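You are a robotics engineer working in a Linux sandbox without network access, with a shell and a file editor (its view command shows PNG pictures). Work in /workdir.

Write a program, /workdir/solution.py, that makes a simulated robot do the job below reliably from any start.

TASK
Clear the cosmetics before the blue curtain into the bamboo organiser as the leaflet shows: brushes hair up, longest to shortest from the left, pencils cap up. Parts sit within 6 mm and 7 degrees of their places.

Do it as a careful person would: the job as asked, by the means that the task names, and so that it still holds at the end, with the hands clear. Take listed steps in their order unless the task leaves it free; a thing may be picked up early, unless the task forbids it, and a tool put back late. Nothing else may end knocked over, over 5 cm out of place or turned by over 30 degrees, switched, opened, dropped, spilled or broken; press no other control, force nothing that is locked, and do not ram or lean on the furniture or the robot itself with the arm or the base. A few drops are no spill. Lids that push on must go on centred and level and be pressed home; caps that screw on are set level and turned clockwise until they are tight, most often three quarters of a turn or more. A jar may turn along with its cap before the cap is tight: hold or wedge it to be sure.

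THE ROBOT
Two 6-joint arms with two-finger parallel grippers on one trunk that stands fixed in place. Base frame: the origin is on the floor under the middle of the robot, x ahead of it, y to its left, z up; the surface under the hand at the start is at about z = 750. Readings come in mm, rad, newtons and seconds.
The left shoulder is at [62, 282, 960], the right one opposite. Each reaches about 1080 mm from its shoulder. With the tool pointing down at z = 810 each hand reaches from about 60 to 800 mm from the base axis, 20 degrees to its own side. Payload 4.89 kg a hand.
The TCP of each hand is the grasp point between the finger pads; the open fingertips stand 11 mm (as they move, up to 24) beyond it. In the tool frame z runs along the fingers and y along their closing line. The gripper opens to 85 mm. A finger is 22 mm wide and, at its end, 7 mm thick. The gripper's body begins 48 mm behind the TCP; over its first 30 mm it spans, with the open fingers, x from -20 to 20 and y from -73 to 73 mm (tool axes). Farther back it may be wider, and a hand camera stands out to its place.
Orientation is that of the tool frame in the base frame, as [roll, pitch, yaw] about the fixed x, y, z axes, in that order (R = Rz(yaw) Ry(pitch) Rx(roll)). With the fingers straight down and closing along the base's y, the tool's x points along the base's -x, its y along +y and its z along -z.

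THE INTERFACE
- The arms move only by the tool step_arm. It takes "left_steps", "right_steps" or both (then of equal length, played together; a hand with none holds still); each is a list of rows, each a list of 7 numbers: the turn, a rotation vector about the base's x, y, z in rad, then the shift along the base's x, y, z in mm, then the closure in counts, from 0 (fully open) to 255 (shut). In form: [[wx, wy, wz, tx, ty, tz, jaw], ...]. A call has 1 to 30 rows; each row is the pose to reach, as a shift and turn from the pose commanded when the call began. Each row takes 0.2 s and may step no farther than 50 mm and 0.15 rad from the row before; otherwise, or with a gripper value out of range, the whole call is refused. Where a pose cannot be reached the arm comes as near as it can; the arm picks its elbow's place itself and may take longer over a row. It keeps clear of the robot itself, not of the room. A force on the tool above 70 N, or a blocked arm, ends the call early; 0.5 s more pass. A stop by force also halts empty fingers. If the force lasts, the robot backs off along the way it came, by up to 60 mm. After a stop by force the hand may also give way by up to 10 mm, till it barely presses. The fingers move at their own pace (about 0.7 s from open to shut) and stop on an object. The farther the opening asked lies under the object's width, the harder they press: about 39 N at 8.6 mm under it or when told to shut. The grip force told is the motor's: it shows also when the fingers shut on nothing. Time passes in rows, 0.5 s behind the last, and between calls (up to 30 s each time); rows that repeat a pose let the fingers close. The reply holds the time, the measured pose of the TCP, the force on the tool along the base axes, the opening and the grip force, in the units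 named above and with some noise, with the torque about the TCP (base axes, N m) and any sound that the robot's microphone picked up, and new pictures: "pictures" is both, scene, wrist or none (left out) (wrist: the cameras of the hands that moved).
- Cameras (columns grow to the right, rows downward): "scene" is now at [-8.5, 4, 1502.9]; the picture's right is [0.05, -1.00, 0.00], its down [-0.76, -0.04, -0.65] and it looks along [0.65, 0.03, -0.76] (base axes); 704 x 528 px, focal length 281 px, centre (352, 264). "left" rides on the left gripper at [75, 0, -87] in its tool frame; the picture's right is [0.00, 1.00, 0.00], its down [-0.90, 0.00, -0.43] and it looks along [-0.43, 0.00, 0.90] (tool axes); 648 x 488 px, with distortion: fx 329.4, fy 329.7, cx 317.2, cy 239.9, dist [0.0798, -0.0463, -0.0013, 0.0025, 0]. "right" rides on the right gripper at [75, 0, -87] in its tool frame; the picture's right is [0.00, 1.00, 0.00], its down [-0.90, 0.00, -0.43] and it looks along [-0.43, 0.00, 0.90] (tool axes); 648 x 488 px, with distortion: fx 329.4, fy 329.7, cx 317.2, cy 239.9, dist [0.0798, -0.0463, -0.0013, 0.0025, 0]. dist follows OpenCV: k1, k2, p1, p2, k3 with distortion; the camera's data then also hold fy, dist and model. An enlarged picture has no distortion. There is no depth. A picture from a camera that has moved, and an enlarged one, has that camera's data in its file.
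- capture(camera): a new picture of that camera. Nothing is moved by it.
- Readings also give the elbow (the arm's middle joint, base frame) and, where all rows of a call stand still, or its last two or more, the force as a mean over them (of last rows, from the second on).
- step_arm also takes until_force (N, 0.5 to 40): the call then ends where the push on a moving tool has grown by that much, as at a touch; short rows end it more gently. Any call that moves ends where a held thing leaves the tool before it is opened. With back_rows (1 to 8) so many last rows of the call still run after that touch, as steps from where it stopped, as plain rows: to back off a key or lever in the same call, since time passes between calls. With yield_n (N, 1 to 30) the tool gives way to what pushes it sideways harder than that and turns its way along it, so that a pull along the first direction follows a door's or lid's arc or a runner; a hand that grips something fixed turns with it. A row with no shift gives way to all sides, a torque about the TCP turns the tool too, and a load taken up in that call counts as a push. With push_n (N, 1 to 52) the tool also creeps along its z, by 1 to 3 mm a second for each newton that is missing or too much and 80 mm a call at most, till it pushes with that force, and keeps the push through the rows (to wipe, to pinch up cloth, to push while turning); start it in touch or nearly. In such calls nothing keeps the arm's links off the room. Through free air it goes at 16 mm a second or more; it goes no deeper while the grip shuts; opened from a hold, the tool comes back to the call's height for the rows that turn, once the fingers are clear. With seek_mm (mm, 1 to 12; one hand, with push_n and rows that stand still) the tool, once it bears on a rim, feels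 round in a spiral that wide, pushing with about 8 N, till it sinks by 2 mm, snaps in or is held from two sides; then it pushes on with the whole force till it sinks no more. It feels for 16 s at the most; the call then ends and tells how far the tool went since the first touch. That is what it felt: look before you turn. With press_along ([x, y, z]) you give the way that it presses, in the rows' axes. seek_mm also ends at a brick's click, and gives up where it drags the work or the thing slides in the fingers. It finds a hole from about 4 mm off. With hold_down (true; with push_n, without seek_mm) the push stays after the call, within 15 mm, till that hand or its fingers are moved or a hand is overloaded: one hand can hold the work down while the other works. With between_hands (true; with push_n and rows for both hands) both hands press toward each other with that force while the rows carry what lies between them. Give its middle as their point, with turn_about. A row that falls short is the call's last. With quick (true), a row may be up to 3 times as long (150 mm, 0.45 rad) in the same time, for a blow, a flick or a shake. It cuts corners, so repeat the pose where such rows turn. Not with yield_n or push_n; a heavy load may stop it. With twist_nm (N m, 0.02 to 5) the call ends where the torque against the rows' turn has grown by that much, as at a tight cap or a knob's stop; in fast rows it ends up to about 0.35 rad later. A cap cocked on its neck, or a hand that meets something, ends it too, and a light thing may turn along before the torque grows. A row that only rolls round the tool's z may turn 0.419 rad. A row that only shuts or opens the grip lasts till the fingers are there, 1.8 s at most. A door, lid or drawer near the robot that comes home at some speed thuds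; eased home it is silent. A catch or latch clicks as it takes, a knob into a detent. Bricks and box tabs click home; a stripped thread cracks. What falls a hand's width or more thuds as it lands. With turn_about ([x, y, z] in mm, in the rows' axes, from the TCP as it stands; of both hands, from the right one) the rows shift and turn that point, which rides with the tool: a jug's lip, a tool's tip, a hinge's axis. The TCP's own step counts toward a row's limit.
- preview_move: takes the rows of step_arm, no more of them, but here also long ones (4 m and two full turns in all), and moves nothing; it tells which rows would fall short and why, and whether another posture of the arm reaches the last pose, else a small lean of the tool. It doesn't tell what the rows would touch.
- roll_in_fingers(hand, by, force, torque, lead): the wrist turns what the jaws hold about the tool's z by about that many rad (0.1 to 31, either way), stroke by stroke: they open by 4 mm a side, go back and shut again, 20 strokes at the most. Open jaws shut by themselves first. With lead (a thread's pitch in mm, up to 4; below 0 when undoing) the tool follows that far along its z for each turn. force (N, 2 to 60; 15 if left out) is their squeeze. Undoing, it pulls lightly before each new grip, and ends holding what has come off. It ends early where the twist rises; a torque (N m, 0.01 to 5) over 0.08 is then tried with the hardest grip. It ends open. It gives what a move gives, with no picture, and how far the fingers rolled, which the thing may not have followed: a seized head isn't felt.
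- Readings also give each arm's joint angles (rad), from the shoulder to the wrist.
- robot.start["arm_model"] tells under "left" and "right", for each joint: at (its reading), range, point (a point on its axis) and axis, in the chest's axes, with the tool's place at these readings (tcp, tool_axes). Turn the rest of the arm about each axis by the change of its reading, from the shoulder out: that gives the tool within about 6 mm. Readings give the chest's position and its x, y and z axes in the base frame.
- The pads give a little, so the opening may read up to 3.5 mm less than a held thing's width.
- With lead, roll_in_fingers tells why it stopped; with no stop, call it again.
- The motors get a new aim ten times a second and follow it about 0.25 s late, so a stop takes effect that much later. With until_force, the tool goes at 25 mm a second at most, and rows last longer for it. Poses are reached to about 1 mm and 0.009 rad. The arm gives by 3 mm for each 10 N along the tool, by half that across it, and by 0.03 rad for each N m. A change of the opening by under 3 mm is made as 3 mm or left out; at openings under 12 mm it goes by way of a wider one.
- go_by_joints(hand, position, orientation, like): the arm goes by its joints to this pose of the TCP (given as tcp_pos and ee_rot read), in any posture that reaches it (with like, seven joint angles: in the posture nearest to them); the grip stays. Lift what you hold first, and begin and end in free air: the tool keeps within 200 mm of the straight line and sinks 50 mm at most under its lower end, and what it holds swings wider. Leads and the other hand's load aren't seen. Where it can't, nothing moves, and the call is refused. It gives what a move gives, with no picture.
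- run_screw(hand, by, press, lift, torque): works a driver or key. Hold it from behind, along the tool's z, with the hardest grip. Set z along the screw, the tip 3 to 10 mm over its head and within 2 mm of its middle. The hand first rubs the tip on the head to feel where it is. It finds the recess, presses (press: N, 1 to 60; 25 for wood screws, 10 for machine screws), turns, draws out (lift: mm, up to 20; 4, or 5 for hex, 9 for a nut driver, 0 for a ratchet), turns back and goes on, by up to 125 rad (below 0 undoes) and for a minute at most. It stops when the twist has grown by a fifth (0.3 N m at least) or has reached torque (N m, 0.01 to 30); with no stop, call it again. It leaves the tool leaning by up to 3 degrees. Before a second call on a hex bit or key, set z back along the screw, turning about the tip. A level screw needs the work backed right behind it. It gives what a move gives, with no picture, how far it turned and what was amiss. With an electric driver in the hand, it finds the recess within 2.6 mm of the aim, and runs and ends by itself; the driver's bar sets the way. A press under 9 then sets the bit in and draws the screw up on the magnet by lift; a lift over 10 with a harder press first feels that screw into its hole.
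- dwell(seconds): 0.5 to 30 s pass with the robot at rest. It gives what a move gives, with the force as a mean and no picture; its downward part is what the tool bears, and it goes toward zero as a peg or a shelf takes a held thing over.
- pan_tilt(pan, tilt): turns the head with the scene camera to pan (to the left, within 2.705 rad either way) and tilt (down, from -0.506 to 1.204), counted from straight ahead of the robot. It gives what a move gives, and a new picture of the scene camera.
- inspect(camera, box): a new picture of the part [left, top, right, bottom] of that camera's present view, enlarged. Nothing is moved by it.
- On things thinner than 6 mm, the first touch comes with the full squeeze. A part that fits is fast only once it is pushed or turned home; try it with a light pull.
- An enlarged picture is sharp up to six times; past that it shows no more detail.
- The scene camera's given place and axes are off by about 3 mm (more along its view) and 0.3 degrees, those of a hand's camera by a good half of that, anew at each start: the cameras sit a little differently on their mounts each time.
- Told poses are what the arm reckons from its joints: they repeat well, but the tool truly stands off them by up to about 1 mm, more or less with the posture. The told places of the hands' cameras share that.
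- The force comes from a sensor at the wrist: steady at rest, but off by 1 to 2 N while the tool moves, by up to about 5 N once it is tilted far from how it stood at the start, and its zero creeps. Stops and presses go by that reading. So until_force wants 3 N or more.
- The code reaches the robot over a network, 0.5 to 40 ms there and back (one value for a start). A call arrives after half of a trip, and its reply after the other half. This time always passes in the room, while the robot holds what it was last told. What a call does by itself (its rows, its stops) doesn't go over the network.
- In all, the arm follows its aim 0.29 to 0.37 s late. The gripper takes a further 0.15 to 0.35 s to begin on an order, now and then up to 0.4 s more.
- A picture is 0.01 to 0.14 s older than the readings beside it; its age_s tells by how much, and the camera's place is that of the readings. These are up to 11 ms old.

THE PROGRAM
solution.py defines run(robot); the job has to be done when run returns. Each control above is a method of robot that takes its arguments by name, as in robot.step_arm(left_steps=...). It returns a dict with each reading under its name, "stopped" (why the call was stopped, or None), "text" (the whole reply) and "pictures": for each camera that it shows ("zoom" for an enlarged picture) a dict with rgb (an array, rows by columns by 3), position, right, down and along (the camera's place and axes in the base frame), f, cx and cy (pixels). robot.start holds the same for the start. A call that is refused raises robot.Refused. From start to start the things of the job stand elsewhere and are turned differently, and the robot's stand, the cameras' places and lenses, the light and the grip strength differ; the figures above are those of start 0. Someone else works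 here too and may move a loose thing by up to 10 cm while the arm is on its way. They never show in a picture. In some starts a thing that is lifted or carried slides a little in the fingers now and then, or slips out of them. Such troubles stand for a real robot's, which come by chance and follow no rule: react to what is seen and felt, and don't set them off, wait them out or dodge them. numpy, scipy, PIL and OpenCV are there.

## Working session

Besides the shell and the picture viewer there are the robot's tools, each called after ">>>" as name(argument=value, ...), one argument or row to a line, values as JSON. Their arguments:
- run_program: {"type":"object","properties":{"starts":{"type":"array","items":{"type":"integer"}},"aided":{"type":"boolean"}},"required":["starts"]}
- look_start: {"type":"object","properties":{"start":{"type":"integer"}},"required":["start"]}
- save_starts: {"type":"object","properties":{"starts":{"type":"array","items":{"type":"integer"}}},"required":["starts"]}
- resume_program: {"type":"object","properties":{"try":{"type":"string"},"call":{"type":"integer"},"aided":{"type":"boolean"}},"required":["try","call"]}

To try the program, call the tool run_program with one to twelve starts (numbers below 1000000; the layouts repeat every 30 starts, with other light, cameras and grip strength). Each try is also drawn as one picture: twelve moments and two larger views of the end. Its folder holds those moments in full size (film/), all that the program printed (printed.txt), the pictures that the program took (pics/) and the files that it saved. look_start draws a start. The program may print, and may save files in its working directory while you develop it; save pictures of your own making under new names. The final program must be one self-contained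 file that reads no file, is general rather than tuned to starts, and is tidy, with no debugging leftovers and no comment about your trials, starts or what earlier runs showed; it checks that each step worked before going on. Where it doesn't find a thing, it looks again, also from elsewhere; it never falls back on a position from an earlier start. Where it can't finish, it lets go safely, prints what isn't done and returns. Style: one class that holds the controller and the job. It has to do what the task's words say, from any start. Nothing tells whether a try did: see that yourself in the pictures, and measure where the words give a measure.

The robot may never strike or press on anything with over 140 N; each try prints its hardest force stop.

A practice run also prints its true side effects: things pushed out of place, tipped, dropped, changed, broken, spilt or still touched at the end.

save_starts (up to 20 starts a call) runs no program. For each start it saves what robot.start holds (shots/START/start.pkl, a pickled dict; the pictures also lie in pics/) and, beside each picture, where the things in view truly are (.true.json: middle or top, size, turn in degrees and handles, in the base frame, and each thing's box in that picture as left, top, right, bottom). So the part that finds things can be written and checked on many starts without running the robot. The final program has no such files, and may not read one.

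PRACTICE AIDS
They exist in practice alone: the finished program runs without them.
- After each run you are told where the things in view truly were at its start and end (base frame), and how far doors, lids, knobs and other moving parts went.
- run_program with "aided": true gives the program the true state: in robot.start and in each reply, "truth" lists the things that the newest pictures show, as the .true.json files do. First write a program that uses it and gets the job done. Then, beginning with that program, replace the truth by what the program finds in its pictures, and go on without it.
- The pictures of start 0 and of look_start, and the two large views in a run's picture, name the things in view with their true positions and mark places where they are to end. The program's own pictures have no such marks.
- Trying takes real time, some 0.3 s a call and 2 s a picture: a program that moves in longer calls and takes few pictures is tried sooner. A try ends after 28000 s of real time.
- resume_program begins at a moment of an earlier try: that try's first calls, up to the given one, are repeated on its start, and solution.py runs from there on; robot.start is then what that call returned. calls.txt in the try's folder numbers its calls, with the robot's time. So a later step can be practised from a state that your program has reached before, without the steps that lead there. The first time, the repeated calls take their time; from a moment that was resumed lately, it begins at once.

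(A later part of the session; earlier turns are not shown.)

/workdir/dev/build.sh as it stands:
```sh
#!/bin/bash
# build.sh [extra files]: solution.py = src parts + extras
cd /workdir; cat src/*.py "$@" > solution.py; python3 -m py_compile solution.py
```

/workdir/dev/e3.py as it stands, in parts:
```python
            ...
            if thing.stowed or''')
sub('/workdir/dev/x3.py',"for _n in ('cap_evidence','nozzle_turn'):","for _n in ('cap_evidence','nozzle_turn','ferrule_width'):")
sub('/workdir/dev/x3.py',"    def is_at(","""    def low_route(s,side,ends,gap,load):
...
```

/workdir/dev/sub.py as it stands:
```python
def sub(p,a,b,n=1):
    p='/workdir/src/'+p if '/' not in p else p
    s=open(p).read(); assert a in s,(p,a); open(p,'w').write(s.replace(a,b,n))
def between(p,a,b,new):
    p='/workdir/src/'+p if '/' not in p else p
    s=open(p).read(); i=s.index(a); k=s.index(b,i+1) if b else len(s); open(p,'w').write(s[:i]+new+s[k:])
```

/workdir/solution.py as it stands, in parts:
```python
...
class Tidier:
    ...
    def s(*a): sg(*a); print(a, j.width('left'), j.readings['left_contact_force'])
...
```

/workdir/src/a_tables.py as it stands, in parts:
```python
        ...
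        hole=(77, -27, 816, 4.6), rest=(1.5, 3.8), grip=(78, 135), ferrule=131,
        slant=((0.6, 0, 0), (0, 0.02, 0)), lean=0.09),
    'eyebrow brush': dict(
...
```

```bash
cd /workdir; sed -i 's/slant=((0.6, 0, 0), (0, 0.02, 0)), lean=0.09)/slant=((0.6, 0, 0), (0, 0.02, 0)), lean=0.075)/' src/a_tables.py; cat src/b_geom.py src/d_body.py
```

```text
# ---------------------------------------------------------------- geometry

def unit(v):
    return v / np.maximum(np.linalg.norm(v, axis=-1, keepdims=True), 1e-9)


def wrap(angle):
    return (angle + np.pi) % (2 * np.pi) - np.pi


def pose(place=(0, 0, 0), turn=(0, 0, 0)):
    """The pose with this origin, turned by this rotation vector."""
    matrix = np.eye(4)
    matrix[:3, :3] = cv2.Rodrigues(np.array(turn, float))[0]
    matrix[:3, 3] = place
    return matrix


def spin(angle):
    return pose(turn=(0, 0, angle))


def flat_poses(rows):
    """Poses for rows of x, y and yaw."""
    poses = np.tile(np.eye(4), (len(rows), 1, 1))
    poses[:, :3, :3] = Rotation.from_rotvec(rows[:, 2:] * UP).as_matrix()
    poses[:, :2, 3] = rows[:, :2]
    return poses


def shifted(matrix, by):
    moved = matrix.copy()
    moved[..., :3, 3] += by
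    return moved


def carry(matrix, points):
    """Points given in the frame of one or many poses, in the outer frame."""
    return np.asarray(points) @ np.swapaxes(matrix[..., :3, :3], -1, -2) + (
        matrix[..., None, :3, 3] if np.ndim(points) > 1 else matrix[..., :3, 3])


def near(poses, other, distance, angle):
    """Whether one or many poses lie within this distance and angle of another."""
    return ((np.linalg.norm(poses[..., :3, 3] - other[:3, 3], axis=-1) < distance)
            & ((poses[..., :3, :3] * other[:3, :3]).sum((-1, -2)) > 1 + 2 * np.cos(angle)))


def tilt_of(at):
    return np.arccos(min(at[2, 2], 1.0))


def tool_pose(place, yaw, tilt=0.0):
    """Fingers down, then tilted toward the yaw's direction; the camera rides behind."""
    return pose(place, (0, 0, yaw)) @ pose(turn=(0, np.pi - tilt, 0))


def radius_at(thing, s):
    ends = [0] + [part[0] for part in thing.parts]
    knots = np.ravel([(low + 0.01, high) for low, high in zip(ends, ends[1:])])
    return np.interp(s, knots, np.ravel([part[1:3] for part in thing.parts]))


def resting_pose(thing, x, y, yaw):
    """The pose of a thing that lies or stands on the table with its middle at x, y."""
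    if not thing.lies:
        return pose((x, y, TABLE), (0, 0, yaw))
    foot, top = thing.rest
    lean = np.pi / 2 - np.arcsin((top - foot) / thing.length)
    return (pose((x, y, TABLE + (foot + top) / 2), (0, 0, yaw)) @ pose(turn=(0, lean, 0))
            @ pose((0, 0, -thing.length / 2)))


def middle(thing, at=None):
    return carry(thing.pose if at is None else at, (0, 0, thing.length / 2))


def heading(thing, at):
    """The yaw of a resting thing."""
    return np.arctan2(*at[1::-1, 2 if thing.lies else 0])


def surroundings(thing, at):
    """The corners of a box that holds a thing with room to spare."""
    wide = 42 if thing.nozzle else 10 + max(max(part[1:3]) for part in thing.parts)
    return carry(at, list(itertools.product((-wide, wide), (-wide, wide), (-6, thing.length + 6))))


# ---------------------------------------------------------------- the robot's body and the room

def fingertip(gap):
    """How far the fingertips stand beyond the TCP."""
    return np.interp(gap, (20, 35, 50, 70, 85), (24.2, 23.3, 21.0, 16.3, 10.8))


def fill(low, high, radius):
    """Balls (x, y, z, radius) that stand in for a box."""
    rows = []
    for a, b in zip(low, high):
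        inset = min(0.85 * radius, (b - a) / 2)
        count = int((b - a - 2 * inset) / radius / 1.5 + 1.9)
        rows.append(np.linspace(a + inset, b - inset, count))
    return np.array([(*centre, radius) for centre in itertools.product(*rows)])


def hand_balls(gap):
    """The gripper at this opening, in the tool frame."""
    g, tip = gap / 2, fingertip(gap)
    finger = np.concatenate([
        fill((-11, g, tip - 6), (11, g + 7, tip), 2.6),
        fill((-11, g, tip - 37), (11, g + 13, tip - 5), 5),
        fill((-14, g, tip - 58), (14, g + 30, tip - 37), 9),
        fill((-20, 8, -85), (20, g / 3 + 45, tip - 54), 12),
        fill((-14, 35, -100), (14, g / 8 + 66, -50), 13)])
    return np.concatenate([
        finger, finger * (1, -1, 1, 1), fill((-20, -20, -85), (20, 20, -48), 13),
        [(0, 0, z, 39) for z in (-112, -135, -160)], fill((62, -18, -114), (99, 18, -80), 10),
        fill((35, -15, -140), (80, 15, -105), 14), fill((-55, -18, -118), (-34, 18, -81), 10)])


def hand_solids(tool, gap):
    """The room that the fingers and the gripper's body take up."""
    return [solid(tool, (-14, -gap / 2 - 14, -20), (14, gap / 2 + 14, 25)),
            solid(tool, (-20, -75, -90), (20, 75, -25)),
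            solid(tool, (-55, -45, -300), (99, 45, -80))]


def shoulder(side):
    return np.array([60.0, 420.0 if side == 'left' else -420.0, 960.0])


def arm_balls(side, tools):
    """The wrist and forearm for each tool pose, and whether the arm reaches it with ease."""
    sign, root = 1 if side == 'left' else -1, shoulder(side)
    x, z = tools[:, :3, 0], tools[:, :3, 2]
    wrist = tools[:, :3, 3] - 242 * z
    flat = wrist[:, :2] - root[:2]
    far = np.maximum(np.linalg.norm(flat, axis=1), 128)
    azimuth = np.arctan2(flat[:, 1], flat[:, 0]) + sign * np.arcsin(127 / far)
    out = np.column_stack([np.cos(azimuth), np.sin(azimuth), 0 * azimuth])
    across = np.cross(UP, out)
    link = unit(np.cross(z, across))
    knee = wrist - 100 * link
    ahead, high = ((knee - root) * out).sum(1), knee[:, 2] - root[2]
    span = np.hypot(ahead, high)
    bend = np.arccos(np.clip((span ** 2 + 425 ** 2 - 392 ** 2) / (850 * span), -1, 1))
    lift = (np.arctan2(high, ahead) + bend)[:, None]
    elbow = root + 425 * (np.cos(lift) * out + np.sin(lift) * UP)
    fore = root + ahead[:, None] * out + high[:, None] * UP
    swing = sign * (z * across).sum(1)
    easy = ((ahead > 195) & (span < 805) & (sign * azimuth > -1.08)
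            & (swing > -0.93) & (swing < 0.8) & ((x * link).sum(1) < np.cos(0.3)))
    centres = [wrist + 60 * z, wrist + 25 * z, wrist - 18 * z, wrist - 50 * link, knee - 18 * link,
               knee + 60 * sign * across]
    centres += [fore + share * (elbow - fore) for share in np.arange(0, 1, 0.12)]
    radii = [48] * 5 + [56, 76, 62] + [52] * 7
    return np.dstack([np.stack(centres, 1), np.tile(radii, (len(tools), 1))]), easy


def thing_balls(thing):
    """A thing's shape in its own frame."""
    balls, low = [], 0.0
    for part in thing.parts:
        high, radius = part[0], max(part[1:3])
        size = min(radius, 9.0, (high - low) / 2)
        ring = np.zeros((1, 2))
        if radius > size:
            ring = section(thing, radius)[::4 if radius > 15 else 6] / radius
        for s in np.linspace(low + size, high - size, int((high - low) / size / 1.5) + 1):
            here = max(radius_at(thing, s), 1.0)
            balls += [(*(point * (here - min(size, here))), s, min(size, here)) for point in ring]
        low = high
    if thing.nozzle:
        balls += [(x, 0, thing.nozzle[1], 5) for x in np.arange(thing.nozzle[0] - 3, 10, -7)]
    return np.array(balls)


def solid(at, low, high, corner=0.0, margin=0.0):
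    """A box in a frame, its upright edges rounded, that is to be kept clear by a margin."""
    half = np.subtract(high, low) / 2
    centre = at @ pose(np.add(high, low) / 2)
    return SimpleNamespace(centre=centre[:3, 3], axes=centre[:3, :3], half=half, corner=corner,
                           margin=margin, reach=np.abs(centre[:3, :3]) @ half + margin)


def thing_solids(thing, at, margin=1.0):
    solids, low = [], 0.0
    for part in thing.parts:
        high, r_low, r_high = part[:3]
        cuts = np.linspace(0, 1, 2 + (int(abs(r_high - r_low) / 1.3) if thing.lies else 0))
        for a, b in zip(cuts, cuts[1:]):
            r = max(r_low + (r_high - r_low) * a, r_low + (r_high - r_low) * b)
            corner = 2.5 if thing.square and r_low == thing.parts[0][1] else r
            bottom, top = low + (high - low) * a, low + (high - low) * b
            solids.append(solid(at, (-r, -r, bottom), (r, r, top), corner, margin))
        low = high
    if thing.nozzle:
        reach, high = thing.nozzle
        solids.append(solid(at, (0, -4, high - 7), (reach, 4, high + 5), 0, margin))
    return solids


def organiser_solids(at):
    return [solid(at, (*low, TABLE), (*high, top), 0, 1.5) for low, high, top in TIERS]


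def room_solids(at, leeway):
    """Table, curtains, shelf and the leaflet's stand, around where the organiser was found."""
    easel = at @ pose((-62, 0, TABLE), (0, 0.523, 0))
    return [solid(at, (-400, -1200, 500), (600, 800, TABLE)),
            solid(at, (215 + leeway, -1200, 500), (600, 800, 2000)),
            solid(at, (197 + leeway, -305, 500), (600, -235, 2000)),
            solid(at, (107, -100, 500), (283, 76, 2000), 88),
            solid(at, (140, 40, 500), (600, 800, 2000), 0, 4),
            solid(at, (105, -1200, 500), (600, -874, 2000), 0, 4),
            solid(easel, (0, 180, -50), (200, 600, 305), 0, 4)]


def slack(balls, solids, enough=20.0):
    """For each set of balls, its least distance from the solids beyond their margins."""
    flat = balls.reshape(-1, 4)
    least = np.full(len(flat), enough)
    low = (flat[:, :3] - flat[:, 3:]).T.copy() - enough
    high = (flat[:, :3] + flat[:, 3:]).T.copy() + enough
    box_low, box_high = low.min(1), high.max(1)
    for s in solids:
        s_low, s_high = s.centre - s.reach, s.centre + s.reach
        if (s_high < box_low).any() or (s_low > box_high).any():
            continue
        near = np.flatnonzero((low[2] < s_high[2]) & (high[0] > s_low[0]) & (low[0] < s_high[0])
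                              & (high[1] > s_low[1]) & (low[1] < s_high[1]))
        local = np.abs((flat[near, :3] - s.centre) @ s.axes) - s.half
        plan = local[:, :2] + s.corner
        side = np.hypot(*np.maximum(plan, 0).T) + np.minimum(plan.max(1), 0) - s.corner
        distance = (np.hypot(np.maximum(side, 0), np.maximum(local[:, 2], 0))
                    + np.minimum(np.maximum(side, local[:, 2]), 0))
        least[near] = np.minimum(least[near], distance - flat[near, 3] - s.margin)
    return least.reshape(balls.shape[:2]).min(1)


def placed_balls(poses, balls):
    centres = carry(poses, balls[:, :3])
    return np.dstack([centres, np.broadcast_to(balls[:, 3], centres.shape[:2])])


def clearance(side, tools, gap, solids, load=None, lifts=(0,), enough=20.0):
    """The slack of hand, load and arm at each tool pose and these heights above it."""
    tools = np.reshape(tools, (-1, 4, 4))
    poses = np.concatenate([shifted(tools, lift * UP) for lift in lifts])
    arm, easy = arm_balls(side, poses)
    easy = easy.reshape(len(lifts), -1).all(0)
    result = np.full(len(tools), -99.0)
    if easy.any():
        keep = np.tile(easy, len(lifts))
        hand = hand_balls(gap) if load is None else np.concatenate([hand_balls(gap), load])
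        balls = np.concatenate([placed_balls(poses[keep], hand), arm[keep]], 1)
        result[easy] = slack(balls, solids, enough).reshape(len(lifts), -1).min(0)
    return result


def to_state(tool):
    """A tool pose as x, y, z, yaw, tilt and roll; near the tool's usual poses these are smooth."""
    angles = Rotation.from_matrix(tool[:3, :3] * (-1, 1, -1)).as_euler('ZYX')
    return np.r_[tool[:3, 3], angles * (1, -1, 1)]


def to_tools(states):
    tools = np.tile(np.eye(4), (len(states), 1, 1))
    turns = Rotation.from_euler('ZYX', states[:, 3:] * (1, -1, 1))
    tools[:, :3, :3] = turns.as_matrix() * (-1, 1, -1)
    tools[:, :3, 3] = states[:, :3]
    return tools


def overhead(side, state, height):
    """A state at another height, drawn in toward the shoulder as far as the arm needs."""
    states = np.tile(state, (8, 1))
    states[:, :2] += 20 * np.arange(8)[:, None] * unit(shoulder(side)[:2] - state[:2])
    states[:, 2] = height
    return states[arm_balls(side, to_tools(states))[1].argmax()]


def crossings(side, ends, tilts):
    """Yields chains of states between two ends: straight, drawn back, and eased to these tilts."""
    tilts = [np.pi] + [tilt for tilt in tilts if tilt < max(abs(end[4]) for end in ends)]
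    for tilt, back, share in itertools.product(tilts, (0, 35, 75), (0.5, 0, 1)):
        eased = np.array(ends)
        eased[:, :2] += back * unit(OPEN_AIR - eased[:, :2])
        eased[:, 4] = eased[:, 4].clip(-tilt, tilt)
        first, last = (overhead(side, state, state[2]) for state in eased)
        via = np.r_[(first + last)[:3] / 2 - (back, 0, 0), (first + share * (last - first))[3:]]
        yield [ends[0], first, via, last, ends[1]]


def safest_way(ends, lifts, power, risk_of):
    """The chain of states along which the risk adds up least, between two ends lifted so far.

    Places on a lattice are searched. Height and turn change with this power of the way gone.
    """
    low, high = np.sort(ends[:, :2], 0) + [[-100], [100]]
    lattice = itertools.product(*map(np.arange, low, high, (20, 20)), range(0, 151, 30))
    nodes = np.concatenate([np.column_stack([ends[:, :2], lifts]), list(lattice)])
    gone, left = (np.linalg.norm(nodes[:, :2] - end[:2], axis=1) + 1e-3 for end in ends)
    shares = np.r_[0, 1, (gone / (gone + left))[2:] ** power]
    states = ends[0] + shares[:, None] * (ends[1] - ends[0])
    states[:, :3] = nodes + states[:, 2:3] * UP
    risks = risk_of(to_tools(states)) + nodes[:, 2] / 30
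    a, b = cKDTree(nodes * (1, 1, 2 / 3)).query_pairs(46, output_type='ndarray').T
    lengths = 1 + np.linalg.norm((states[a] - states[b]) * np.repeat((1, 100), 3), axis=1)
    graph = coo_matrix((lengths * (risks[a] + risks[b]), (a, b)), (len(nodes),) * 2)
    onward, chain = csgraph.dijkstra(graph, False, 1, return_predecessors=True)[1], [0]
    while chain[-1] != 1:
        chain.append(onward[chain[-1]])
    way = states[chain]
    way[1:-1] = (way[:-2] + 4 * way[1:-1] + way[2:]) / 6
    return way


def trace(states, step, turn):
    """Tool poses along a chain of states, no farther apart than step and turn."""
    steps = []
    for a, b in zip(states, states[1:]):
        count = max(np.linalg.norm(b[:3] - a[:3]) / step, np.linalg.norm(b[3:] - a[3:]) / turn)
        steps.extend(np.linspace(a, b, int(np.ceil(count - 1e-6)) + 1)[1:])
    return to_tools(np.array(steps or states[-1:]))
```

```bash
cd /workdir; python3 - <<'EOF'
import sys,re; sys.path.append('/workdir/dev')
from sub import *
between('d_body.py',"        near = np.flatnonzero","        plan = local",'''        close = np.flatnonzero((low[2] < s_high[2]) & (high[0] > s_low[0]) & (low[0] < s_high[0])
                               & (high[1] > s_low[1]) & (low[1] < s_high[1]))
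        local = np.abs((flat[close, :3] - s.centre) @ s.axes) - s.half
''')
sub('d_body.py',"least[near] = np.minimum(least[near], distance - flat[near, 3] - s.margin)","least[close] = np.minimum(least[close], distance - flat[close, 3] - s.margin)")
EOF
awk 'length>100' src/*.py; dev/build.sh; python3 -m pyflakes solution.py 2>&1 | head; grep -n -i "truth\|open(\|pickle\|start [0-9]" solution.py; wc solution.py; rm -rf /tmp/src_035; cp -r src /tmp/src_035; rm /tmp/side.pkl; df -h /workdir | tail -1
```

```text
python3.13: No module named pyflakes
  2041  12731 100953 solution.py
/dev/vda        252G   12G   70G  14% /
```

>>> run_program(
  starts=[243,244,245,246,247,248,249,250,251,252,253,254],
)

```text
start 243: the program ran to its end; ended at 1073 s after 582 calls; force stops 0; side effects: none; picture: runs/035_start243/film.png
truly, at the start (base frame, mm): bamboo organiser middle [651.0, 418.0, 783.0], turned -90.0 degrees; face cream jar middle [796.0, -20.0, 770.0], turned -70.0 degrees; cleansing balm jar middle [798.0, -94.0, 767.0], turned -90.0 degrees; face powder jar middle [626.0, -340.0, 769.0], turned -46.0 degrees; foundation bottle middle [792.0, 32.0, 777.0], turned -84.0 degrees; toner bottle middle [830.0, -376.0, 827.0], turned 156.0 degrees; lotion pump bottle middle [831.0, -289.0, 822.0], turned -90.0 degrees; lip balm middle [699.0, 85.0, 757.0], turned -174.0 degrees; eyeliner pen middle [606.0, -56.0, 754.0], turned -24.0 degrees; eyebrow pencil middle [732.0, 212.0, 755.0], turned 58.0 degrees; lip liner middle [650.0, 41.0, 754.0], turned -180.0 degrees; powder brush middle [698.0, -55.0, 757.0], turned 122.0 degrees; eyeliner brush middle [704.0, 133.0, 753.0], turned -37.0 degrees; eyebrow brush middle [749.0, 69.0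, 756.0], turned -85.0 degrees; blush brush middle [742.0, -197.0, 757.0], turned 158.0 degrees; lip brush middle [676.0, -216.0, 753.0], turned 169.0 degrees
truly, at the end (base frame, mm): bamboo organiser middle [651.0, 418.0, 783.0], turned -90.0 degrees; face cream jar middle [601.0, 541.0, 776.0], turned -10.0 degrees; cleansing balm jar middle [601.0, 449.0, 773.0], turned -121.0 degrees; face powder jar middle [601.0, 363.0, 775.0], turned 14.0 degrees; foundation bottle middle [601.0, 286.0, 783.0], turned -90.0 degrees; toner bottle middle [703.0, 553.0, 833.0], turned -154.0 degrees; lotion pump bottle middle [703.0, 482.0, 828.0], turned -87.0 degrees; lip balm middle [676.0, 413.0, 792.0], turned 180.0 degrees; eyeliner pen middle [676.0, 364.0, 806.0], turned -179.0 degrees; powder brush middle [732.0, 425.0, 847.0], turned -180.0 degrees; eyeliner brush middle [733.0, 392.0, 842.0], turned -180.0 degrees; eyebrow brush middle [727.0, 360.0, 841.0], turned 180.0 degrees; blush brush middle [727.0, 330.0, 837.0], turned -149.0 degrees; lip brush middle [727.0, 294.0, 831.0], turned -150.0 degrees; eyeshadow brush middle [729.0, 265.0, 821.0], turned -171.0 degrees; toner cap middle [703.0, 553.0, 909.0], turned -154.0 degrees
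All is in the organiser.

start 244: the program ran to its end; ended at 1177 s after 661 calls; force stops 0; side effects: none; picture: runs/035_start244/film.png
truly, at the start (base frame, mm): bamboo organiser middle [612.0, 265.0, 783.0], turned -90.0 degrees; face cream jar middle [746.0, -170.0, 770.0], turned -70.0 degrees; cleansing balm jar middle [748.0, -243.0, 767.0], turned -90.0 degrees; face powder jar middle [726.0, -316.0, 769.0], turned -100.0 degrees; foundation bottle middle [742.0, -117.0, 777.0], turned -84.0 degrees; toner bottle middle [570.0, -468.0, 827.0], turned -139.0 degrees; lotion pump bottle middle [743.0, -480.0, 822.0], turned -71.0 degrees; lip balm middle [549.0, -17.0, 757.0], turned 152.0 degrees; eyeliner pen middle [569.0, -261.0, 754.0], turned -33.0 degrees; eyebrow pencil middle [682.0, 62.0, 755.0], turned 58.0 degrees; lip liner middle [621.0, -110.0, 754.0], turned -173.0 degrees; powder brush middle [643.0, -210.0, 757.0], turned 110.0 degrees; eyeliner brush middle [654.0, -17.0, 753.0], turned -37.0 degrees; eyebrow brush middle [699.0, -81.0, 756.0], turned -85.0 degrees; blush brush middle [732.0, -384.0, 757.0], turned 159.0 degrees; lip brush middle [579.0, -364.0, 753.0], turned 169.0 degrees
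truly, at the end (base frame, mm): bamboo organiser middle [612.0, 265.0, 783.0], turned -90.0 degrees; face cream jar middle [561.0, 386.0, 776.0], turned 0.0 degrees; cleansing balm jar middle [562.0, 295.0, 773.0], turned -68.0 degrees; face powder jar middle [561.0, 207.0, 775.0], turned -40.0 degrees; foundation bottle middle [561.0, 132.0, 783.0], turned -90.0 degrees; toner bottle middle [663.0, 397.0, 833.0], turned -59.0 degrees; lotion pump bottle middle [664.0, 329.0, 828.0], turned -90.0 degrees; lip balm middle [638.0, 259.0, 792.0], turned 180.0 degrees; eyeliner pen middle [639.0, 209.0, 806.0], turned 179.0 degrees; powder brush middle [694.0, 271.0, 847.0], turned -180.0 degrees; eyeliner brush middle [692.0, 237.0, 842.0], turned -171.0 degrees; eyebrow brush middle [689.0, 206.0, 841.0], turned -180.0 degrees; blush brush middle [690.0, 176.0, 837.0], turned -150.0 degrees; lip brush middle [692.0, 144.0, 831.0], turned -150.0 degrees; eyeshadow brush middle [691.0, 114.0, 821.0], turned -169.0 degrees; toner cap middle [663.0, 397.0, 909.0], turned -59.0 degrees
truly, parts that move: lotion pump slides from 0 (shut) to 9 (open) mm: -0 at the start, -0 to -0 on the way, -0 at the end; pencil drawer slides from 0 (shut) to 190 (open) mm: 68 at the start, 68 to 68 on the way, 68 at the end
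All is in the organiser.

start 245: the program ran to its end; ended at 1139 s after 603 calls; force stops 0; side effects: none; picture: runs/035_start245/film.png
truly, at the start (base frame, mm): bamboo organiser middle [662.0, 315.0, 783.0], turned -90.0 degrees; face cream jar middle [795.0, -120.0, 770.0], turned -70.0 degrees; cleansing balm jar middle [798.0, -194.0, 767.0], turned -90.0 degrees; face powder jar middle [706.0, -444.0, 769.0], turned 108.0 degrees; foundation bottle middle [792.0, -68.0, 777.0], turned -84.0 degrees; toner bottle middle [845.0, -487.0, 827.0], turned -83.0 degrees; lotion pump bottle middle [831.0, -389.0, 822.0], turned -90.0 degrees; lip balm middle [699.0, -15.0, 757.0], turned -174.0 degrees; eyeliner pen middle [607.0, -199.0, 754.0], turned -19.0 degrees; eyebrow pencil middle [732.0, 112.0, 755.0], turned 58.0 degrees; lip liner middle [671.0, -55.0, 754.0], turned 178.0 degrees; powder brush middle [686.0, -171.0, 757.0], turned 114.0 degrees; eyeliner brush middle [704.0, 33.0, 753.0], turned -37.0 degrees; eyebrow brush middle [749.0, -31.0, 756.0], turned -85.0 degrees; blush brush middle [781.0, -329.0, 757.0], turned 160.0 degrees; lip brush middle [686.0, -338.0, 753.0], turned 173.0 degrees
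truly, at the end (base frame, mm): bamboo organiser middle [662.0, 315.0, 783.0], turned -90.0 degrees; face cream jar middle [611.0, 436.0, 776.0], turned -11.0 degrees; cleansing balm jar middle [611.0, 345.0, 773.0], turned -37.0 degrees; face powder jar middle [612.0, 259.0, 775.0], turned 148.0 degrees; foundation bottle middle [611.0, 182.0, 783.0], turned -90.0 degrees; toner bottle middle [714.0, 449.0, 833.0], turned -33.0 degrees; lotion pump bottle middle [713.0, 379.0, 828.0], turned -90.0 degrees; lip balm middle [686.0, 310.0, 792.0], turned 180.0 degrees; eyeliner pen middle [690.0, 259.0, 806.0], turned 180.0 degrees; powder brush middle [744.0, 320.0, 847.0], turned 180.0 degrees; eyeliner brush middle [740.0, 293.0, 842.0], turned -161.0 degrees; eyebrow brush middle [738.0, 257.0, 841.0], turned -180.0 degrees; blush brush middle [738.0, 226.0, 837.0], turned -149.0 degrees; lip brush middle [736.0, 196.0, 831.0], turned -150.0 degrees; eyeshadow brush middle [741.0, 162.0, 821.0], turned 178.0 degrees; toner cap middle [714.0, 449.0, 909.0], turned -33.0 degrees
All is in the organiser.

start 246: the program ran to its end; ended at 1033 s after 567 calls; force stops 0; side effects: none; picture: runs/035_start246/film.png
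truly, at the start (base frame, mm): bamboo organiser middle [712.0, 415.0, 783.0], turned -90.0 degrees; face cream jar middle [846.0, -20.0, 770.0], turned -70.0 degrees; cleansing balm jar middle [848.0, -94.0, 767.0], turned -90.0 degrees; face powder jar middle [826.0, -166.0, 769.0], turned -100.0 degrees; foundation bottle middle [842.0, 32.0, 777.0], turned -84.0 degrees; toner bottle middle [818.0, -329.0, 827.0], turned 110.0 degrees; lotion pump bottle middle [690.0, -311.0, 822.0], turned 72.0 degrees; lip balm middle [653.0, 169.0, 757.0], turned -159.0 degrees; eyeliner pen middle [659.0, -122.0, 754.0], turned -25.0 degrees; eyebrow pencil middle [851.0, 229.0, 755.0], turned 86.0 degrees; lip liner middle [685.0, 41.0, 754.0], turned 179.0 degrees; powder brush middle [739.0, -75.0, 757.0], turned 113.0 degrees; eyeliner brush middle [754.0, 133.0, 753.0], turned -37.0 degrees; eyebrow brush middle [799.0, 69.0, 756.0], turned -85.0 degrees; blush brush middle [831.0, -229.0, 757.0], turned 160.0 degrees; lip brush middle [761.0, -226.0, 753.0], turned 153.0 degrees
truly, at the end (base frame, mm): bamboo organiser middle [712.0, 415.0, 783.0], turned -90.0 degrees; face cream jar middle [661.0, 536.0, 776.0], turned 0.0 degrees; cleansing balm jar middle [662.0, 445.0, 773.0], turned -70.0 degrees; face powder jar middle [662.0, 358.0, 775.0], turned -60.0 degrees; foundation bottle middle [663.0, 283.0, 783.0], turned -91.0 degrees; toner bottle middle [765.0, 548.0, 833.0], turned -140.0 degrees; lotion pump bottle middle [765.0, 479.0, 828.0], turned -86.0 degrees; lip balm middle [739.0, 410.0, 792.0], turned 179.0 degrees; eyeliner pen middle [740.0, 360.0, 806.0], turned 180.0 degrees; powder brush middle [793.0, 421.0, 847.0], turned -180.0 degrees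; eyeliner brush middle [792.0, 388.0, 842.0], turned -170.0 degrees; eyebrow brush middle [790.0, 357.0, 841.0], turned 180.0 degrees; blush brush middle [790.0, 326.0, 837.0], turned -150.0 degrees; lip brush middle [792.0, 294.0, 831.0], turned -149.0 degrees; eyeshadow brush middle [787.0, 263.0, 820.0], turned -171.0 degrees; face cream jar lid middle [661.0, 536.0, 799.0], turned 0.0 degrees
truly, parts that move: pencil drawer slides from 0 (shut) to 190 (open) mm: 68 at the start, 68 to 68 on the way, 68 at the end; lotion pump slides from 0 (shut) to 9 (open) mm: -0 at the start, -0 to -0 on the way, -0 at the end
All is in the organiser.

start 247: the program ran to its end; ended at 996 s after 536 calls; force stops 0; side effects: none; picture: runs/035_start247/film.png
truly, at the start (base frame, mm): bamboo organiser middle [612.0, 365.0, 783.0], turned -90.0 degrees; face cream jar middle [771.0, -82.0, 770.0], turned -77.0 degrees; cleansing balm jar middle [763.0, -155.0, 767.0], turned -97.0 degrees; face powder jar middle [523.0, -234.0, 769.0], turned 179.0 degrees; foundation bottle middle [742.0, -18.0, 777.0], turned -84.0 degrees; toner bottle middle [767.0, -439.0, 827.0], turned -97.0 degrees; lotion pump bottle middle [782.0, -344.0, 822.0], turned -91.0 degrees; lip balm middle [649.0, 35.0, 757.0], turned -174.0 degrees; eyeliner pen middle [555.0, -145.0, 754.0], turned -24.0 degrees; eyebrow pencil middle [722.0, 169.0, 755.0], turned 74.0 degrees; lip liner middle [621.0, -10.0, 754.0], turned -173.0 degrees; powder brush middle [648.0, -113.0, 757.0], turned 116.0 degrees; eyeliner brush middle [654.0, 83.0, 753.0], turned -37.0 degrees; eyebrow brush middle [699.0, 19.0, 756.0], turned -85.0 degrees; blush brush middle [698.0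, -263.0, 757.0], turned 166.0 degrees; lip brush middle [645.0, -267.0, 753.0], turned 158.0 degrees
truly, at the end (base frame, mm): bamboo organiser middle [612.0, 365.0, 783.0], turned -90.0 degrees; face cream jar middle [561.0, 487.0, 776.0], turned -118.0 degrees; cleansing balm jar middle [562.0, 394.0, 773.0], turned -61.0 degrees; face powder jar middle [562.0, 308.0, 775.0], turned -141.0 degrees; foundation bottle middle [562.0, 233.0, 783.0], turned -90.0 degrees; toner bottle middle [663.0, 498.0, 833.0], turned -48.0 degrees; lotion pump bottle middle [664.0, 429.0, 828.0], turned -90.0 degrees; lip balm middle [639.0, 360.0, 792.0], turned -180.0 degrees; eyeliner pen middle [638.0, 309.0, 806.0], turned 179.0 degrees; powder brush middle [694.0, 370.0, 847.0], turned -180.0 degrees; eyeliner brush middle [692.0, 338.0, 842.0], turned -160.0 degrees; eyebrow brush middle [689.0, 307.0, 841.0], turned 180.0 degrees; blush brush middle [689.0, 277.0, 837.0], turned -141.0 degrees; lip brush middle [687.0, 242.0, 831.0], turned -150.0 degrees; eyeshadow brush middle [687.0, 215.0, 820.0], turned -172.0 degrees; toner cap middle [663.0, 498.0, 909.0], turned -48.0 degrees
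All is in the organiser.

start 248: the program ran to its end; ended at 944 s after 520 calls; force stops 0; side effects: none; picture: runs/035_start248/film.png
truly, at the start (base frame, mm): bamboo organiser middle [612.0, 365.0, 783.0], turned -90.0 degrees; face cream jar middle [746.0, -70.0, 770.0], turned -70.0 degrees; cleansing balm jar middle [748.0, -144.0, 767.0], turned -90.0 degrees; face powder jar middle [726.0, -216.0, 769.0], turned -100.0 degrees; foundation bottle middle [742.0, -18.0, 777.0], turned -84.0 degrees; toner bottle middle [566.0, -374.0, 827.0], turned 80.0 degrees; lotion pump bottle middle [759.0, -376.0, 822.0], turned -113.0 degrees; lip balm middle [577.0, 52.0, 757.0], turned -174.0 degrees; eyeliner pen middle [588.0, -130.0, 754.0], turned -19.0 degrees; eyebrow pencil middle [682.0, 162.0, 755.0], turned 58.0 degrees; lip liner middle [621.0, -10.0, 754.0], turned -173.0 degrees; powder brush middle [668.0, -101.0, 757.0], turned 120.0 degrees; eyeliner brush middle [654.0, 83.0, 753.0], turned -37.0 degrees; eyebrow brush middle [699.0, 19.0, 756.0], turned -85.0 degrees; blush brush middle [731.0, -279.0, 757.0], turned 160.0 degrees; lip brush middle [590.0, -279.0, 753.0], turned 179.0 degrees
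truly, at the end (base frame, mm): bamboo organiser middle [612.0, 365.0, 783.0], turned -90.0 degrees; face cream jar middle [561.0, 485.0, 776.0], turned -10.0 degrees; cleansing balm jar middle [563.0, 394.0, 773.0], turned -159.0 degrees; face powder jar middle [562.0, 307.0, 775.0], turned -60.0 degrees; foundation bottle middle [561.0, 232.0, 783.0], turned -90.0 degrees; toner bottle middle [665.0, 497.0, 833.0], turned 130.0 degrees; lotion pump bottle middle [666.0, 428.0, 828.0], turned -89.0 degrees; lip balm middle [639.0, 359.0, 792.0], turned -179.0 degrees; eyeliner pen middle [638.0, 308.0, 806.0], turned 180.0 degrees; powder brush middle [693.0, 371.0, 847.0], turned 180.0 degrees; eyeliner brush middle [694.0, 337.0, 842.0], turned 180.0 degrees; eyebrow brush middle [690.0, 306.0, 841.0], turned -180.0 degrees; blush brush middle [690.0, 274.0, 837.0], turned -141.0 degrees; lip brush middle [686.0, 244.0, 831.0], turned -139.0 degrees; eyeshadow brush middle [691.0, 213.0, 821.0], turned 180.0 degrees; toner cap middle [665.0, 497.0, 909.0], turned 130.0 degrees
All is in the organiser.

start 249: the program ran to its end; ended at 1047 s after 557 calls; force stops 0; side effects: none; picture: runs/035_start249/film.png
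truly, at the start (base frame, mm): bamboo organiser middle [662.0, 465.0, 783.0], turned -90.0 degrees; face cream jar middle [773.0, -5.0, 770.0], turned -87.0 degrees; cleansing balm jar middle [669.0, -288.0, 767.0], turned 83.0 degrees; face powder jar middle [776.0, -116.0, 769.0], turned -100.0 degrees; foundation bottle middle [809.0, 77.0, 777.0], turned -75.0 degrees; toner bottle middle [838.0, -359.0, 827.0], turned -92.0 degrees; lotion pump bottle middle [831.0, -239.0, 822.0], turned -90.0 degrees; lip balm middle [626.0, 157.0, 757.0], turned -150.0 degrees; eyeliner pen middle [631.0, -82.0, 754.0], turned -32.0 degrees; eyebrow pencil middle [767.0, 264.0, 755.0], turned 62.0 degrees; lip liner middle [635.0, 95.0, 754.0], turned 178.0 degrees; powder brush middle [697.0, -16.0, 757.0], turned 110.0 degrees; eyeliner brush middle [704.0, 183.0, 753.0], turned -37.0 degrees; eyebrow brush middle [749.0, 119.0, 756.0], turned -85.0 degrees; blush brush middle [781.0, -179.0, 757.0], turned 160.0 degrees; lip brush middle [703.0, -172.0, 753.0], turned 157.0 degrees
truly, at the end (base frame, mm): bamboo organiser middle [662.0, 465.0, 783.0], turned -90.0 degrees; face cream jar middle [610.0, 587.0, 776.0], turned -77.0 degrees; cleansing balm jar middle [613.0, 496.0, 773.0], turned 116.0 degrees; face powder jar middle [612.0, 409.0, 775.0], turned -140.0 degrees; foundation bottle middle [612.0, 333.0, 783.0], turned -90.0 degrees; toner bottle middle [714.0, 600.0, 833.0], turned -12.0 degrees; lotion pump bottle middle [714.0, 530.0, 828.0], turned -88.0 degrees; lip balm middle [688.0, 460.0, 792.0], turned -180.0 degrees; eyeliner pen middle [688.0, 411.0, 806.0], turned -180.0 degrees; powder brush middle [744.0, 470.0, 847.0], turned 180.0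 degrees; eyeliner brush middle [743.0, 438.0, 842.0], turned -170.0 degrees; eyebrow brush middle [738.0, 408.0, 841.0], turned -179.0 degrees; blush brush middle [739.0, 377.0, 837.0], turned -161.0 degrees; lip brush middle [736.0, 343.0, 831.0], turned -160.0 degrees; eyeshadow brush middle [738.0, 312.0, 820.0], turned -171.0 degrees; lotion pump middle [716.0, 530.0, 913.0], slid to -0.0 (shut 0.0, open 9.0)
truly, parts that move: lotion pump slides from 0 (shut) to 9 (open) mm: -0 at the start, -0 to -0 on the way, -0 at the end
All is in the organiser.

start 250: the program ran to its end; ended at 1357 s after 745 calls; force stops 0; side effects: none; picture: runs/035_start250/film.png
truly, at the start (base frame, mm): bamboo organiser middle [662.0, 365.0, 783.0], turned -90.0 degrees; face cream jar middle [571.0, -57.0, 770.0], turned 5.0 degrees; cleansing balm jar middle [806.0, -94.0, 767.0], turned -93.0 degrees; face powder jar middle [685.0, -381.0, 769.0], turned -115.0 degrees; foundation bottle middle [808.0, -18.0, 777.0], turned -85.0 degrees; toner bottle middle [834.0, -445.0, 827.0], turned -109.0 degrees; lotion pump bottle middle [838.0, -342.0, 822.0], turned -87.0 degrees; lip balm middle [699.0, 35.0, 757.0], turned -174.0 degrees; eyeliner pen middle [630.0, -163.0, 754.0], turned -36.0 degrees; eyebrow pencil middle [732.0, 162.0, 755.0], turned 58.0 degrees; lip liner middle [671.0, -10.0, 754.0], turned -173.0 degrees; powder brush middle [716.0, -116.0, 757.0], turned 120.0 degrees; eyeliner brush middle [704.0, 83.0, 753.0], turned -37.0 degrees; eyebrow brush middle [749.0, 19.0, 756.0], turned -85.0 degrees; blush brush middle [758.0, -267.0, 757.0], turned 165.0 degrees; lip brush middle [690.0, -263.0, 753.0], turned 151.0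 degrees
truly, at the end (base frame, mm): bamboo organiser middle [662.0, 365.0, 783.0], turned -90.0 degrees; face cream jar middle [612.0, 488.0, 776.0], turned 16.0 degrees; cleansing balm jar middle [612.0, 395.0, 773.0], turned -88.0 degrees; face powder jar middle [612.0, 308.0, 775.0], turned -32.0 degrees; foundation bottle middle [612.0, 233.0, 783.0], turned -90.0 degrees; toner bottle middle [715.0, 499.0, 833.0], turned -58.0 degrees; lotion pump bottle middle [715.0, 431.0, 828.0], turned -87.0 degrees; lip balm middle [688.0, 361.0, 792.0], turned 179.0 degrees; eyeliner pen middle [688.0, 311.0, 806.0], turned -179.0 degrees; powder brush middle [743.0, 371.0, 847.0], turned -180.0 degrees; eyeliner brush middle [742.0, 339.0, 842.0], turned -160.0 degrees; eyebrow brush middle [740.0, 307.0, 841.0], turned 180.0 degrees; blush brush middle [740.0, 277.0, 837.0], turned -149.0 degrees; lip brush middle [736.0, 243.0, 831.0], turned -149.0 degrees; eyeshadow brush middle [741.0, 215.0, 821.0], turned -170.0 degrees; toner cap middle [715.0, 499.0, 909.0], turned -58.0 degrees
truly, parts that move: lotion pump slides from 0 (shut) to 9 (open) mm: -0 at the start, -0 to -0 on the way, -0 at the end; upper cabinet drawer slides from 0 (shut) to 312 (open) mm: 0 at the start, 0 to 0 on the way, 0 at the end; pencil drawer slides from 0 (shut) to 190 (open) mm: 68 at the start, 68 to 68 on the way, 68 at the end
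All is in the organiser.

start 251: the program ran to its end; ended at 1301 s after 692 calls; force stops 0; side effects: none; picture: runs/035_start251/film.png
truly, at the start (base frame, mm): bamboo organiser middle [612.0, 315.0, 783.0], turned -90.0 degrees; face cream jar middle [768.0, -124.0, 770.0], turned -79.0 degrees; cleansing balm jar middle [759.0, -197.0, 767.0], turned -99.0 degrees; face powder jar middle [560.0, -452.0, 769.0], turned 148.0 degrees; foundation bottle middle [742.0, -68.0, 777.0], turned -84.0 degrees; toner bottle middle [690.0, -459.0, 827.0], turned 169.0 degrees; lotion pump bottle middle [781.0, -389.0, 822.0], turned -90.0 degrees; lip balm middle [615.0, -14.0, 757.0], turned 179.0 degrees; eyeliner pen middle [571.0, -157.0, 754.0], turned -59.0 degrees; eyebrow pencil middle [682.0, 112.0, 755.0], turned 58.0 degrees; lip liner middle [594.0, -55.0, 754.0], turned 180.0 degrees; powder brush middle [656.0, -154.0, 757.0], turned 119.0 degrees; eyeliner brush middle [654.0, 33.0, 753.0], turned -37.0 degrees; eyebrow brush middle [699.0, -31.0, 756.0], turned -85.0 degrees; blush brush middle [711.0, -309.0, 757.0], turned 158.0 degrees; lip brush middle [594.0, -325.0, 753.0], turned 130.0 degrees
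truly, at the end (base frame, mm): bamboo organiser middle [612.0, 315.0, 783.0], turned -90.0 degrees; face cream jar middle [562.0, 437.0, 776.0], turned -74.0 degrees; cleansing balm jar middle [563.0, 345.0, 773.0], turned -59.0 degrees; face powder jar middle [562.0, 258.0, 775.0], turned -131.0 degrees; foundation bottle middle [562.0, 183.0, 783.0], turned -90.0 degrees; toner bottle middle [665.0, 449.0, 833.0], turned -141.0 degrees; lotion pump bottle middle [665.0, 378.0, 828.0], turned -87.0 degrees; lip balm middle [564.0, 129.0, 757.0], turned 95.0 degrees; eyeliner pen middle [638.0, 260.0, 806.0], turned 179.0 degrees; powder brush middle [694.0, 320.0, 847.0], turned 180.0 degrees; eyeliner brush middle [690.0, 283.0, 842.0], turned -170.0 degrees; eyebrow brush middle [689.0, 257.0, 841.0], turned 180.0 degrees; blush brush middle [690.0, 226.0, 837.0], turned -150.0 degrees; lip brush middle [687.0, 192.0, 831.0], turned -151.0 degrees; eyeshadow brush middle [687.0, 165.0, 820.0], turned -171.0 degrees; toner cap middle [665.0, 449.0, 909.0], turned -141.0 degrees
Not done: lip balm

start 252: the program ran to its end; ended at 1064 s after 575 calls; force stops 0; side effects: none; picture: runs/035_start252/film.png
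truly, at the start (base frame, mm): bamboo organiser middle [562.0, 365.0, 783.0], turned -90.0 degrees; face cream jar middle [696.0, -70.0, 770.0], turned -70.0 degrees; cleansing balm jar middle [698.0, -144.0, 767.0], turned -90.0 degrees; face powder jar middle [676.0, -216.0, 769.0], turned -100.0 degrees; foundation bottle middle [692.0, -18.0, 777.0], turned -84.0 degrees; toner bottle middle [540.0, -365.0, 827.0], turned -94.0 degrees; lotion pump bottle middle [721.0, -408.0, 822.0], turned 165.0 degrees; lip balm middle [533.0, 59.0, 757.0], turned -175.0 degrees; eyeliner pen middle [566.0, -171.0, 754.0], turned -14.0 degrees; eyebrow pencil middle [663.0, 163.0, 755.0], turned 69.0 degrees; lip liner middle [548.0, -6.0, 754.0], turned -179.0 degrees; powder brush middle [618.0, -101.0, 757.0], turned 120.0 degrees; eyeliner brush middle [604.0, 83.0, 753.0], turned -37.0 degrees; eyebrow brush middle [649.0, 19.0, 756.0], turned -85.0 degrees; blush brush middle [681.0, -285.0, 757.0], turned 163.0 degrees; lip brush middle [571.0, -266.0, 753.0], turned 150.0 degrees
truly, at the end (base frame, mm): bamboo organiser middle [562.0, 365.0, 783.0], turned -90.0 degrees; face cream jar middle [513.0, 486.0, 776.0], turned -10.0 degrees; cleansing balm jar middle [512.0, 394.0, 773.0], turned -159.0 degrees; face powder jar middle [512.0, 308.0, 775.0], turned -140.0 degrees; foundation bottle middle [512.0, 231.0, 783.0], turned -90.0 degrees; toner bottle middle [614.0, 498.0, 833.0], turned -34.0 degrees; lotion pump bottle middle [612.0, 429.0, 828.0], turned -91.0 degrees; lip balm middle [588.0, 360.0, 792.0], turned -178.0 degrees; eyeliner pen middle [588.0, 309.0, 806.0], turned -179.0 degrees; powder brush middle [642.0, 370.0, 847.0], turned 180.0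 degrees; eyeliner brush middle [643.0, 337.0, 842.0], turned -161.0 degrees; eyebrow brush middle [639.0, 306.0, 841.0], turned 180.0 degrees; blush brush middle [639.0, 276.0, 837.0], turned -140.0 degrees; lip brush middle [638.0, 242.0, 831.0], turned -150.0 degrees; eyeshadow brush middle [639.0, 212.0, 821.0], turned -170.0 degrees; toner cap middle [614.0, 498.0, 909.0], turned -34.0 degrees
All is in the organiser.

start 253: the program ran to its end; ended at 960 s after 522 calls; force stops 0; side effects: none; picture: runs/035_start253/film.png
truly, at the start (base frame, mm): bamboo organiser middle [512.0, 315.0, 783.0], turned -90.0 degrees; face cream jar middle [645.0, -120.0, 770.0], turned -70.0 degrees; cleansing balm jar middle [648.0, -194.0, 767.0], turned -90.0 degrees; face powder jar middle [626.0, -266.0, 769.0], turned -100.0 degrees; foundation bottle middle [642.0, -68.0, 777.0], turned -84.0 degrees; toner bottle middle [617.0, -440.0, 827.0], turned 177.0 degrees; lotion pump bottle middle [475.0, -425.0, 822.0], turned 59.0 degrees; lip balm middle [459.0, 21.0, 757.0], turned 174.0 degrees; eyeliner pen middle [463.0, -140.0, 754.0], turned -73.0 degrees; eyebrow pencil middle [605.0, 115.0, 755.0], turned 70.0 degrees; lip liner middle [453.0, -64.0, 754.0], turned -180.0 degrees; powder brush middle [568.0, -151.0, 757.0], turned 120.0 degrees; eyeliner brush middle [554.0, 33.0, 753.0], turned -37.0 degrees; eyebrow brush middle [599.0, -31.0, 756.0], turned -85.0 degrees; blush brush middle [631.0, -329.0, 757.0], turned 160.0 degrees; lip brush middle [496.0, -332.0, 753.0], turned 158.0 degrees
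truly, at the end (base frame, mm): bamboo organiser middle [512.0, 315.0, 783.0], turned -90.0 degrees; face cream jar middle [461.0, 436.0, 776.0], turned 0.0 degrees; cleansing balm jar middle [462.0, 344.0, 773.0], turned -81.0 degrees; face powder jar middle [462.0, 257.0, 775.0], turned -60.0 degrees; foundation bottle middle [462.0, 181.0, 783.0], turned -90.0 degrees; toner bottle middle [563.0, 447.0, 833.0], turned -104.0 degrees; lotion pump bottle middle [563.0, 377.0, 828.0], turned -90.0 degrees; lip balm middle [539.0, 310.0, 792.0], turned -180.0 degrees; eyeliner pen middle [539.0, 260.0, 806.0], turned -170.0 degrees; eyebrow pencil middle [539.0, 200.0, 795.0], turned -180.0 degrees; lip liner middle [539.0, 177.0, 798.0], turned -98.0 degrees; powder brush middle [594.0, 321.0, 847.0], turned 180.0 degrees; eyeliner brush middle [593.0, 288.0, 842.0], turned 180.0 degrees; eyebrow brush middle [591.0, 256.0, 841.0], turned -180.0 degrees; blush brush middle [589.0, 225.0, 837.0], turned -150.0 degrees; lip brush middle [590.0, 194.0, 831.0], turned -150.0 degrees
All is in the organiser.

start 254: the program ran to its end; ended at 1057 s after 571 calls; force stops 0; side effects: none; picture: runs/035_start254/film.png
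truly, at the start (base frame, mm): bamboo organiser middle [612.0, 315.0, 783.0], turned -90.0 degrees; face cream jar middle [746.0, -120.0, 770.0], turned -70.0 degrees; cleansing balm jar middle [748.0, -193.0, 767.0], turned -90.0 degrees; face powder jar middle [726.0, -266.0, 769.0], turned -100.0 degrees; foundation bottle middle [742.0, -67.0, 777.0], turned -84.0 degrees; toner bottle middle [777.0, -411.0, 827.0], turned -102.0 degrees; lotion pump bottle middle [548.0, -447.0, 822.0], turned 10.0 degrees; lip balm middle [565.0, 16.0, 757.0], turned -176.0 degrees; eyeliner pen middle [565.0, -155.0, 754.0], turned -30.0 degrees; eyebrow pencil middle [704.0, 116.0, 755.0], turned 83.0 degrees; lip liner middle [621.0, -60.0, 754.0], turned -173.0 degrees; powder brush middle [668.0, -150.0, 757.0], turned 120.0 degrees; eyeliner brush middle [654.0, 33.0, 753.0], turned -43.0 degrees; eyebrow brush middle [699.0, -31.0, 756.0], turned -85.0 degrees; blush brush middle [731.0, -328.0, 757.0], turned 160.0 degrees; lip brush middle [637.0, -320.0, 753.0], turned 162.0 degrees
truly, at the end (base frame, mm): bamboo organiser middle [612.0, 315.0, 783.0], turned -90.0 degrees; face cream jar middle [560.0, 436.0, 776.0], turned -10.0 degrees; cleansing balm jar middle [562.0, 344.0, 773.0], turned 4.0 degrees; face powder jar middle [561.0, 257.0, 775.0], turned -30.0 degrees; foundation bottle middle [561.0, 182.0, 783.0], turned -90.0 degrees; toner bottle middle [664.0, 448.0, 833.0], turned -52.0 degrees; lotion pump bottle middle [665.0, 378.0, 828.0], turned -87.0 degrees; lip balm middle [639.0, 309.0, 792.0], turned 180.0 degrees; eyeliner pen middle [638.0, 258.0, 806.0], turned 178.0 degrees; powder brush middle [693.0, 320.0, 847.0], turned -179.0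 degrees; eyeliner brush middle [692.0, 287.0, 842.0], turned -161.0 degrees; eyebrow brush middle [690.0, 256.0, 841.0], turned -180.0 degrees; blush brush middle [689.0, 225.0, 837.0], turned -150.0 degrees; lip brush middle [692.0, 194.0, 831.0], turned -150.0 degrees; eyeshadow brush middle [690.0, 163.0, 821.0], turned -170.0 degrees; toner cap middle [664.0, 448.0, 909.0], turned -52.0 degrees
All is in the organiser.
```

View /workdir/runs/035_start251/film.png

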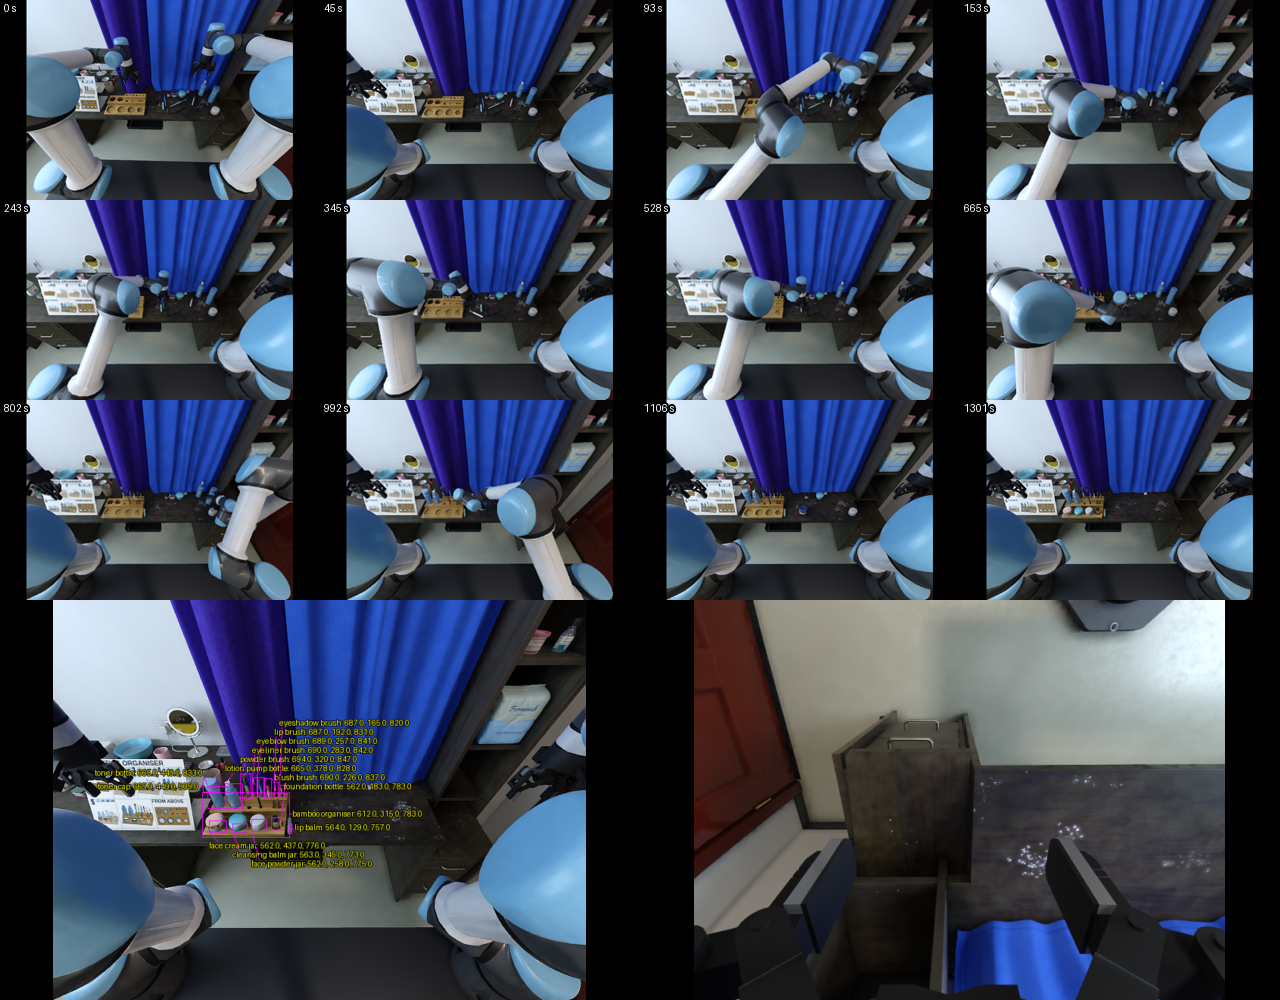

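```bash
cd /workdir; dev/build.sh dev/x3.py
```

```text
(no output)
```

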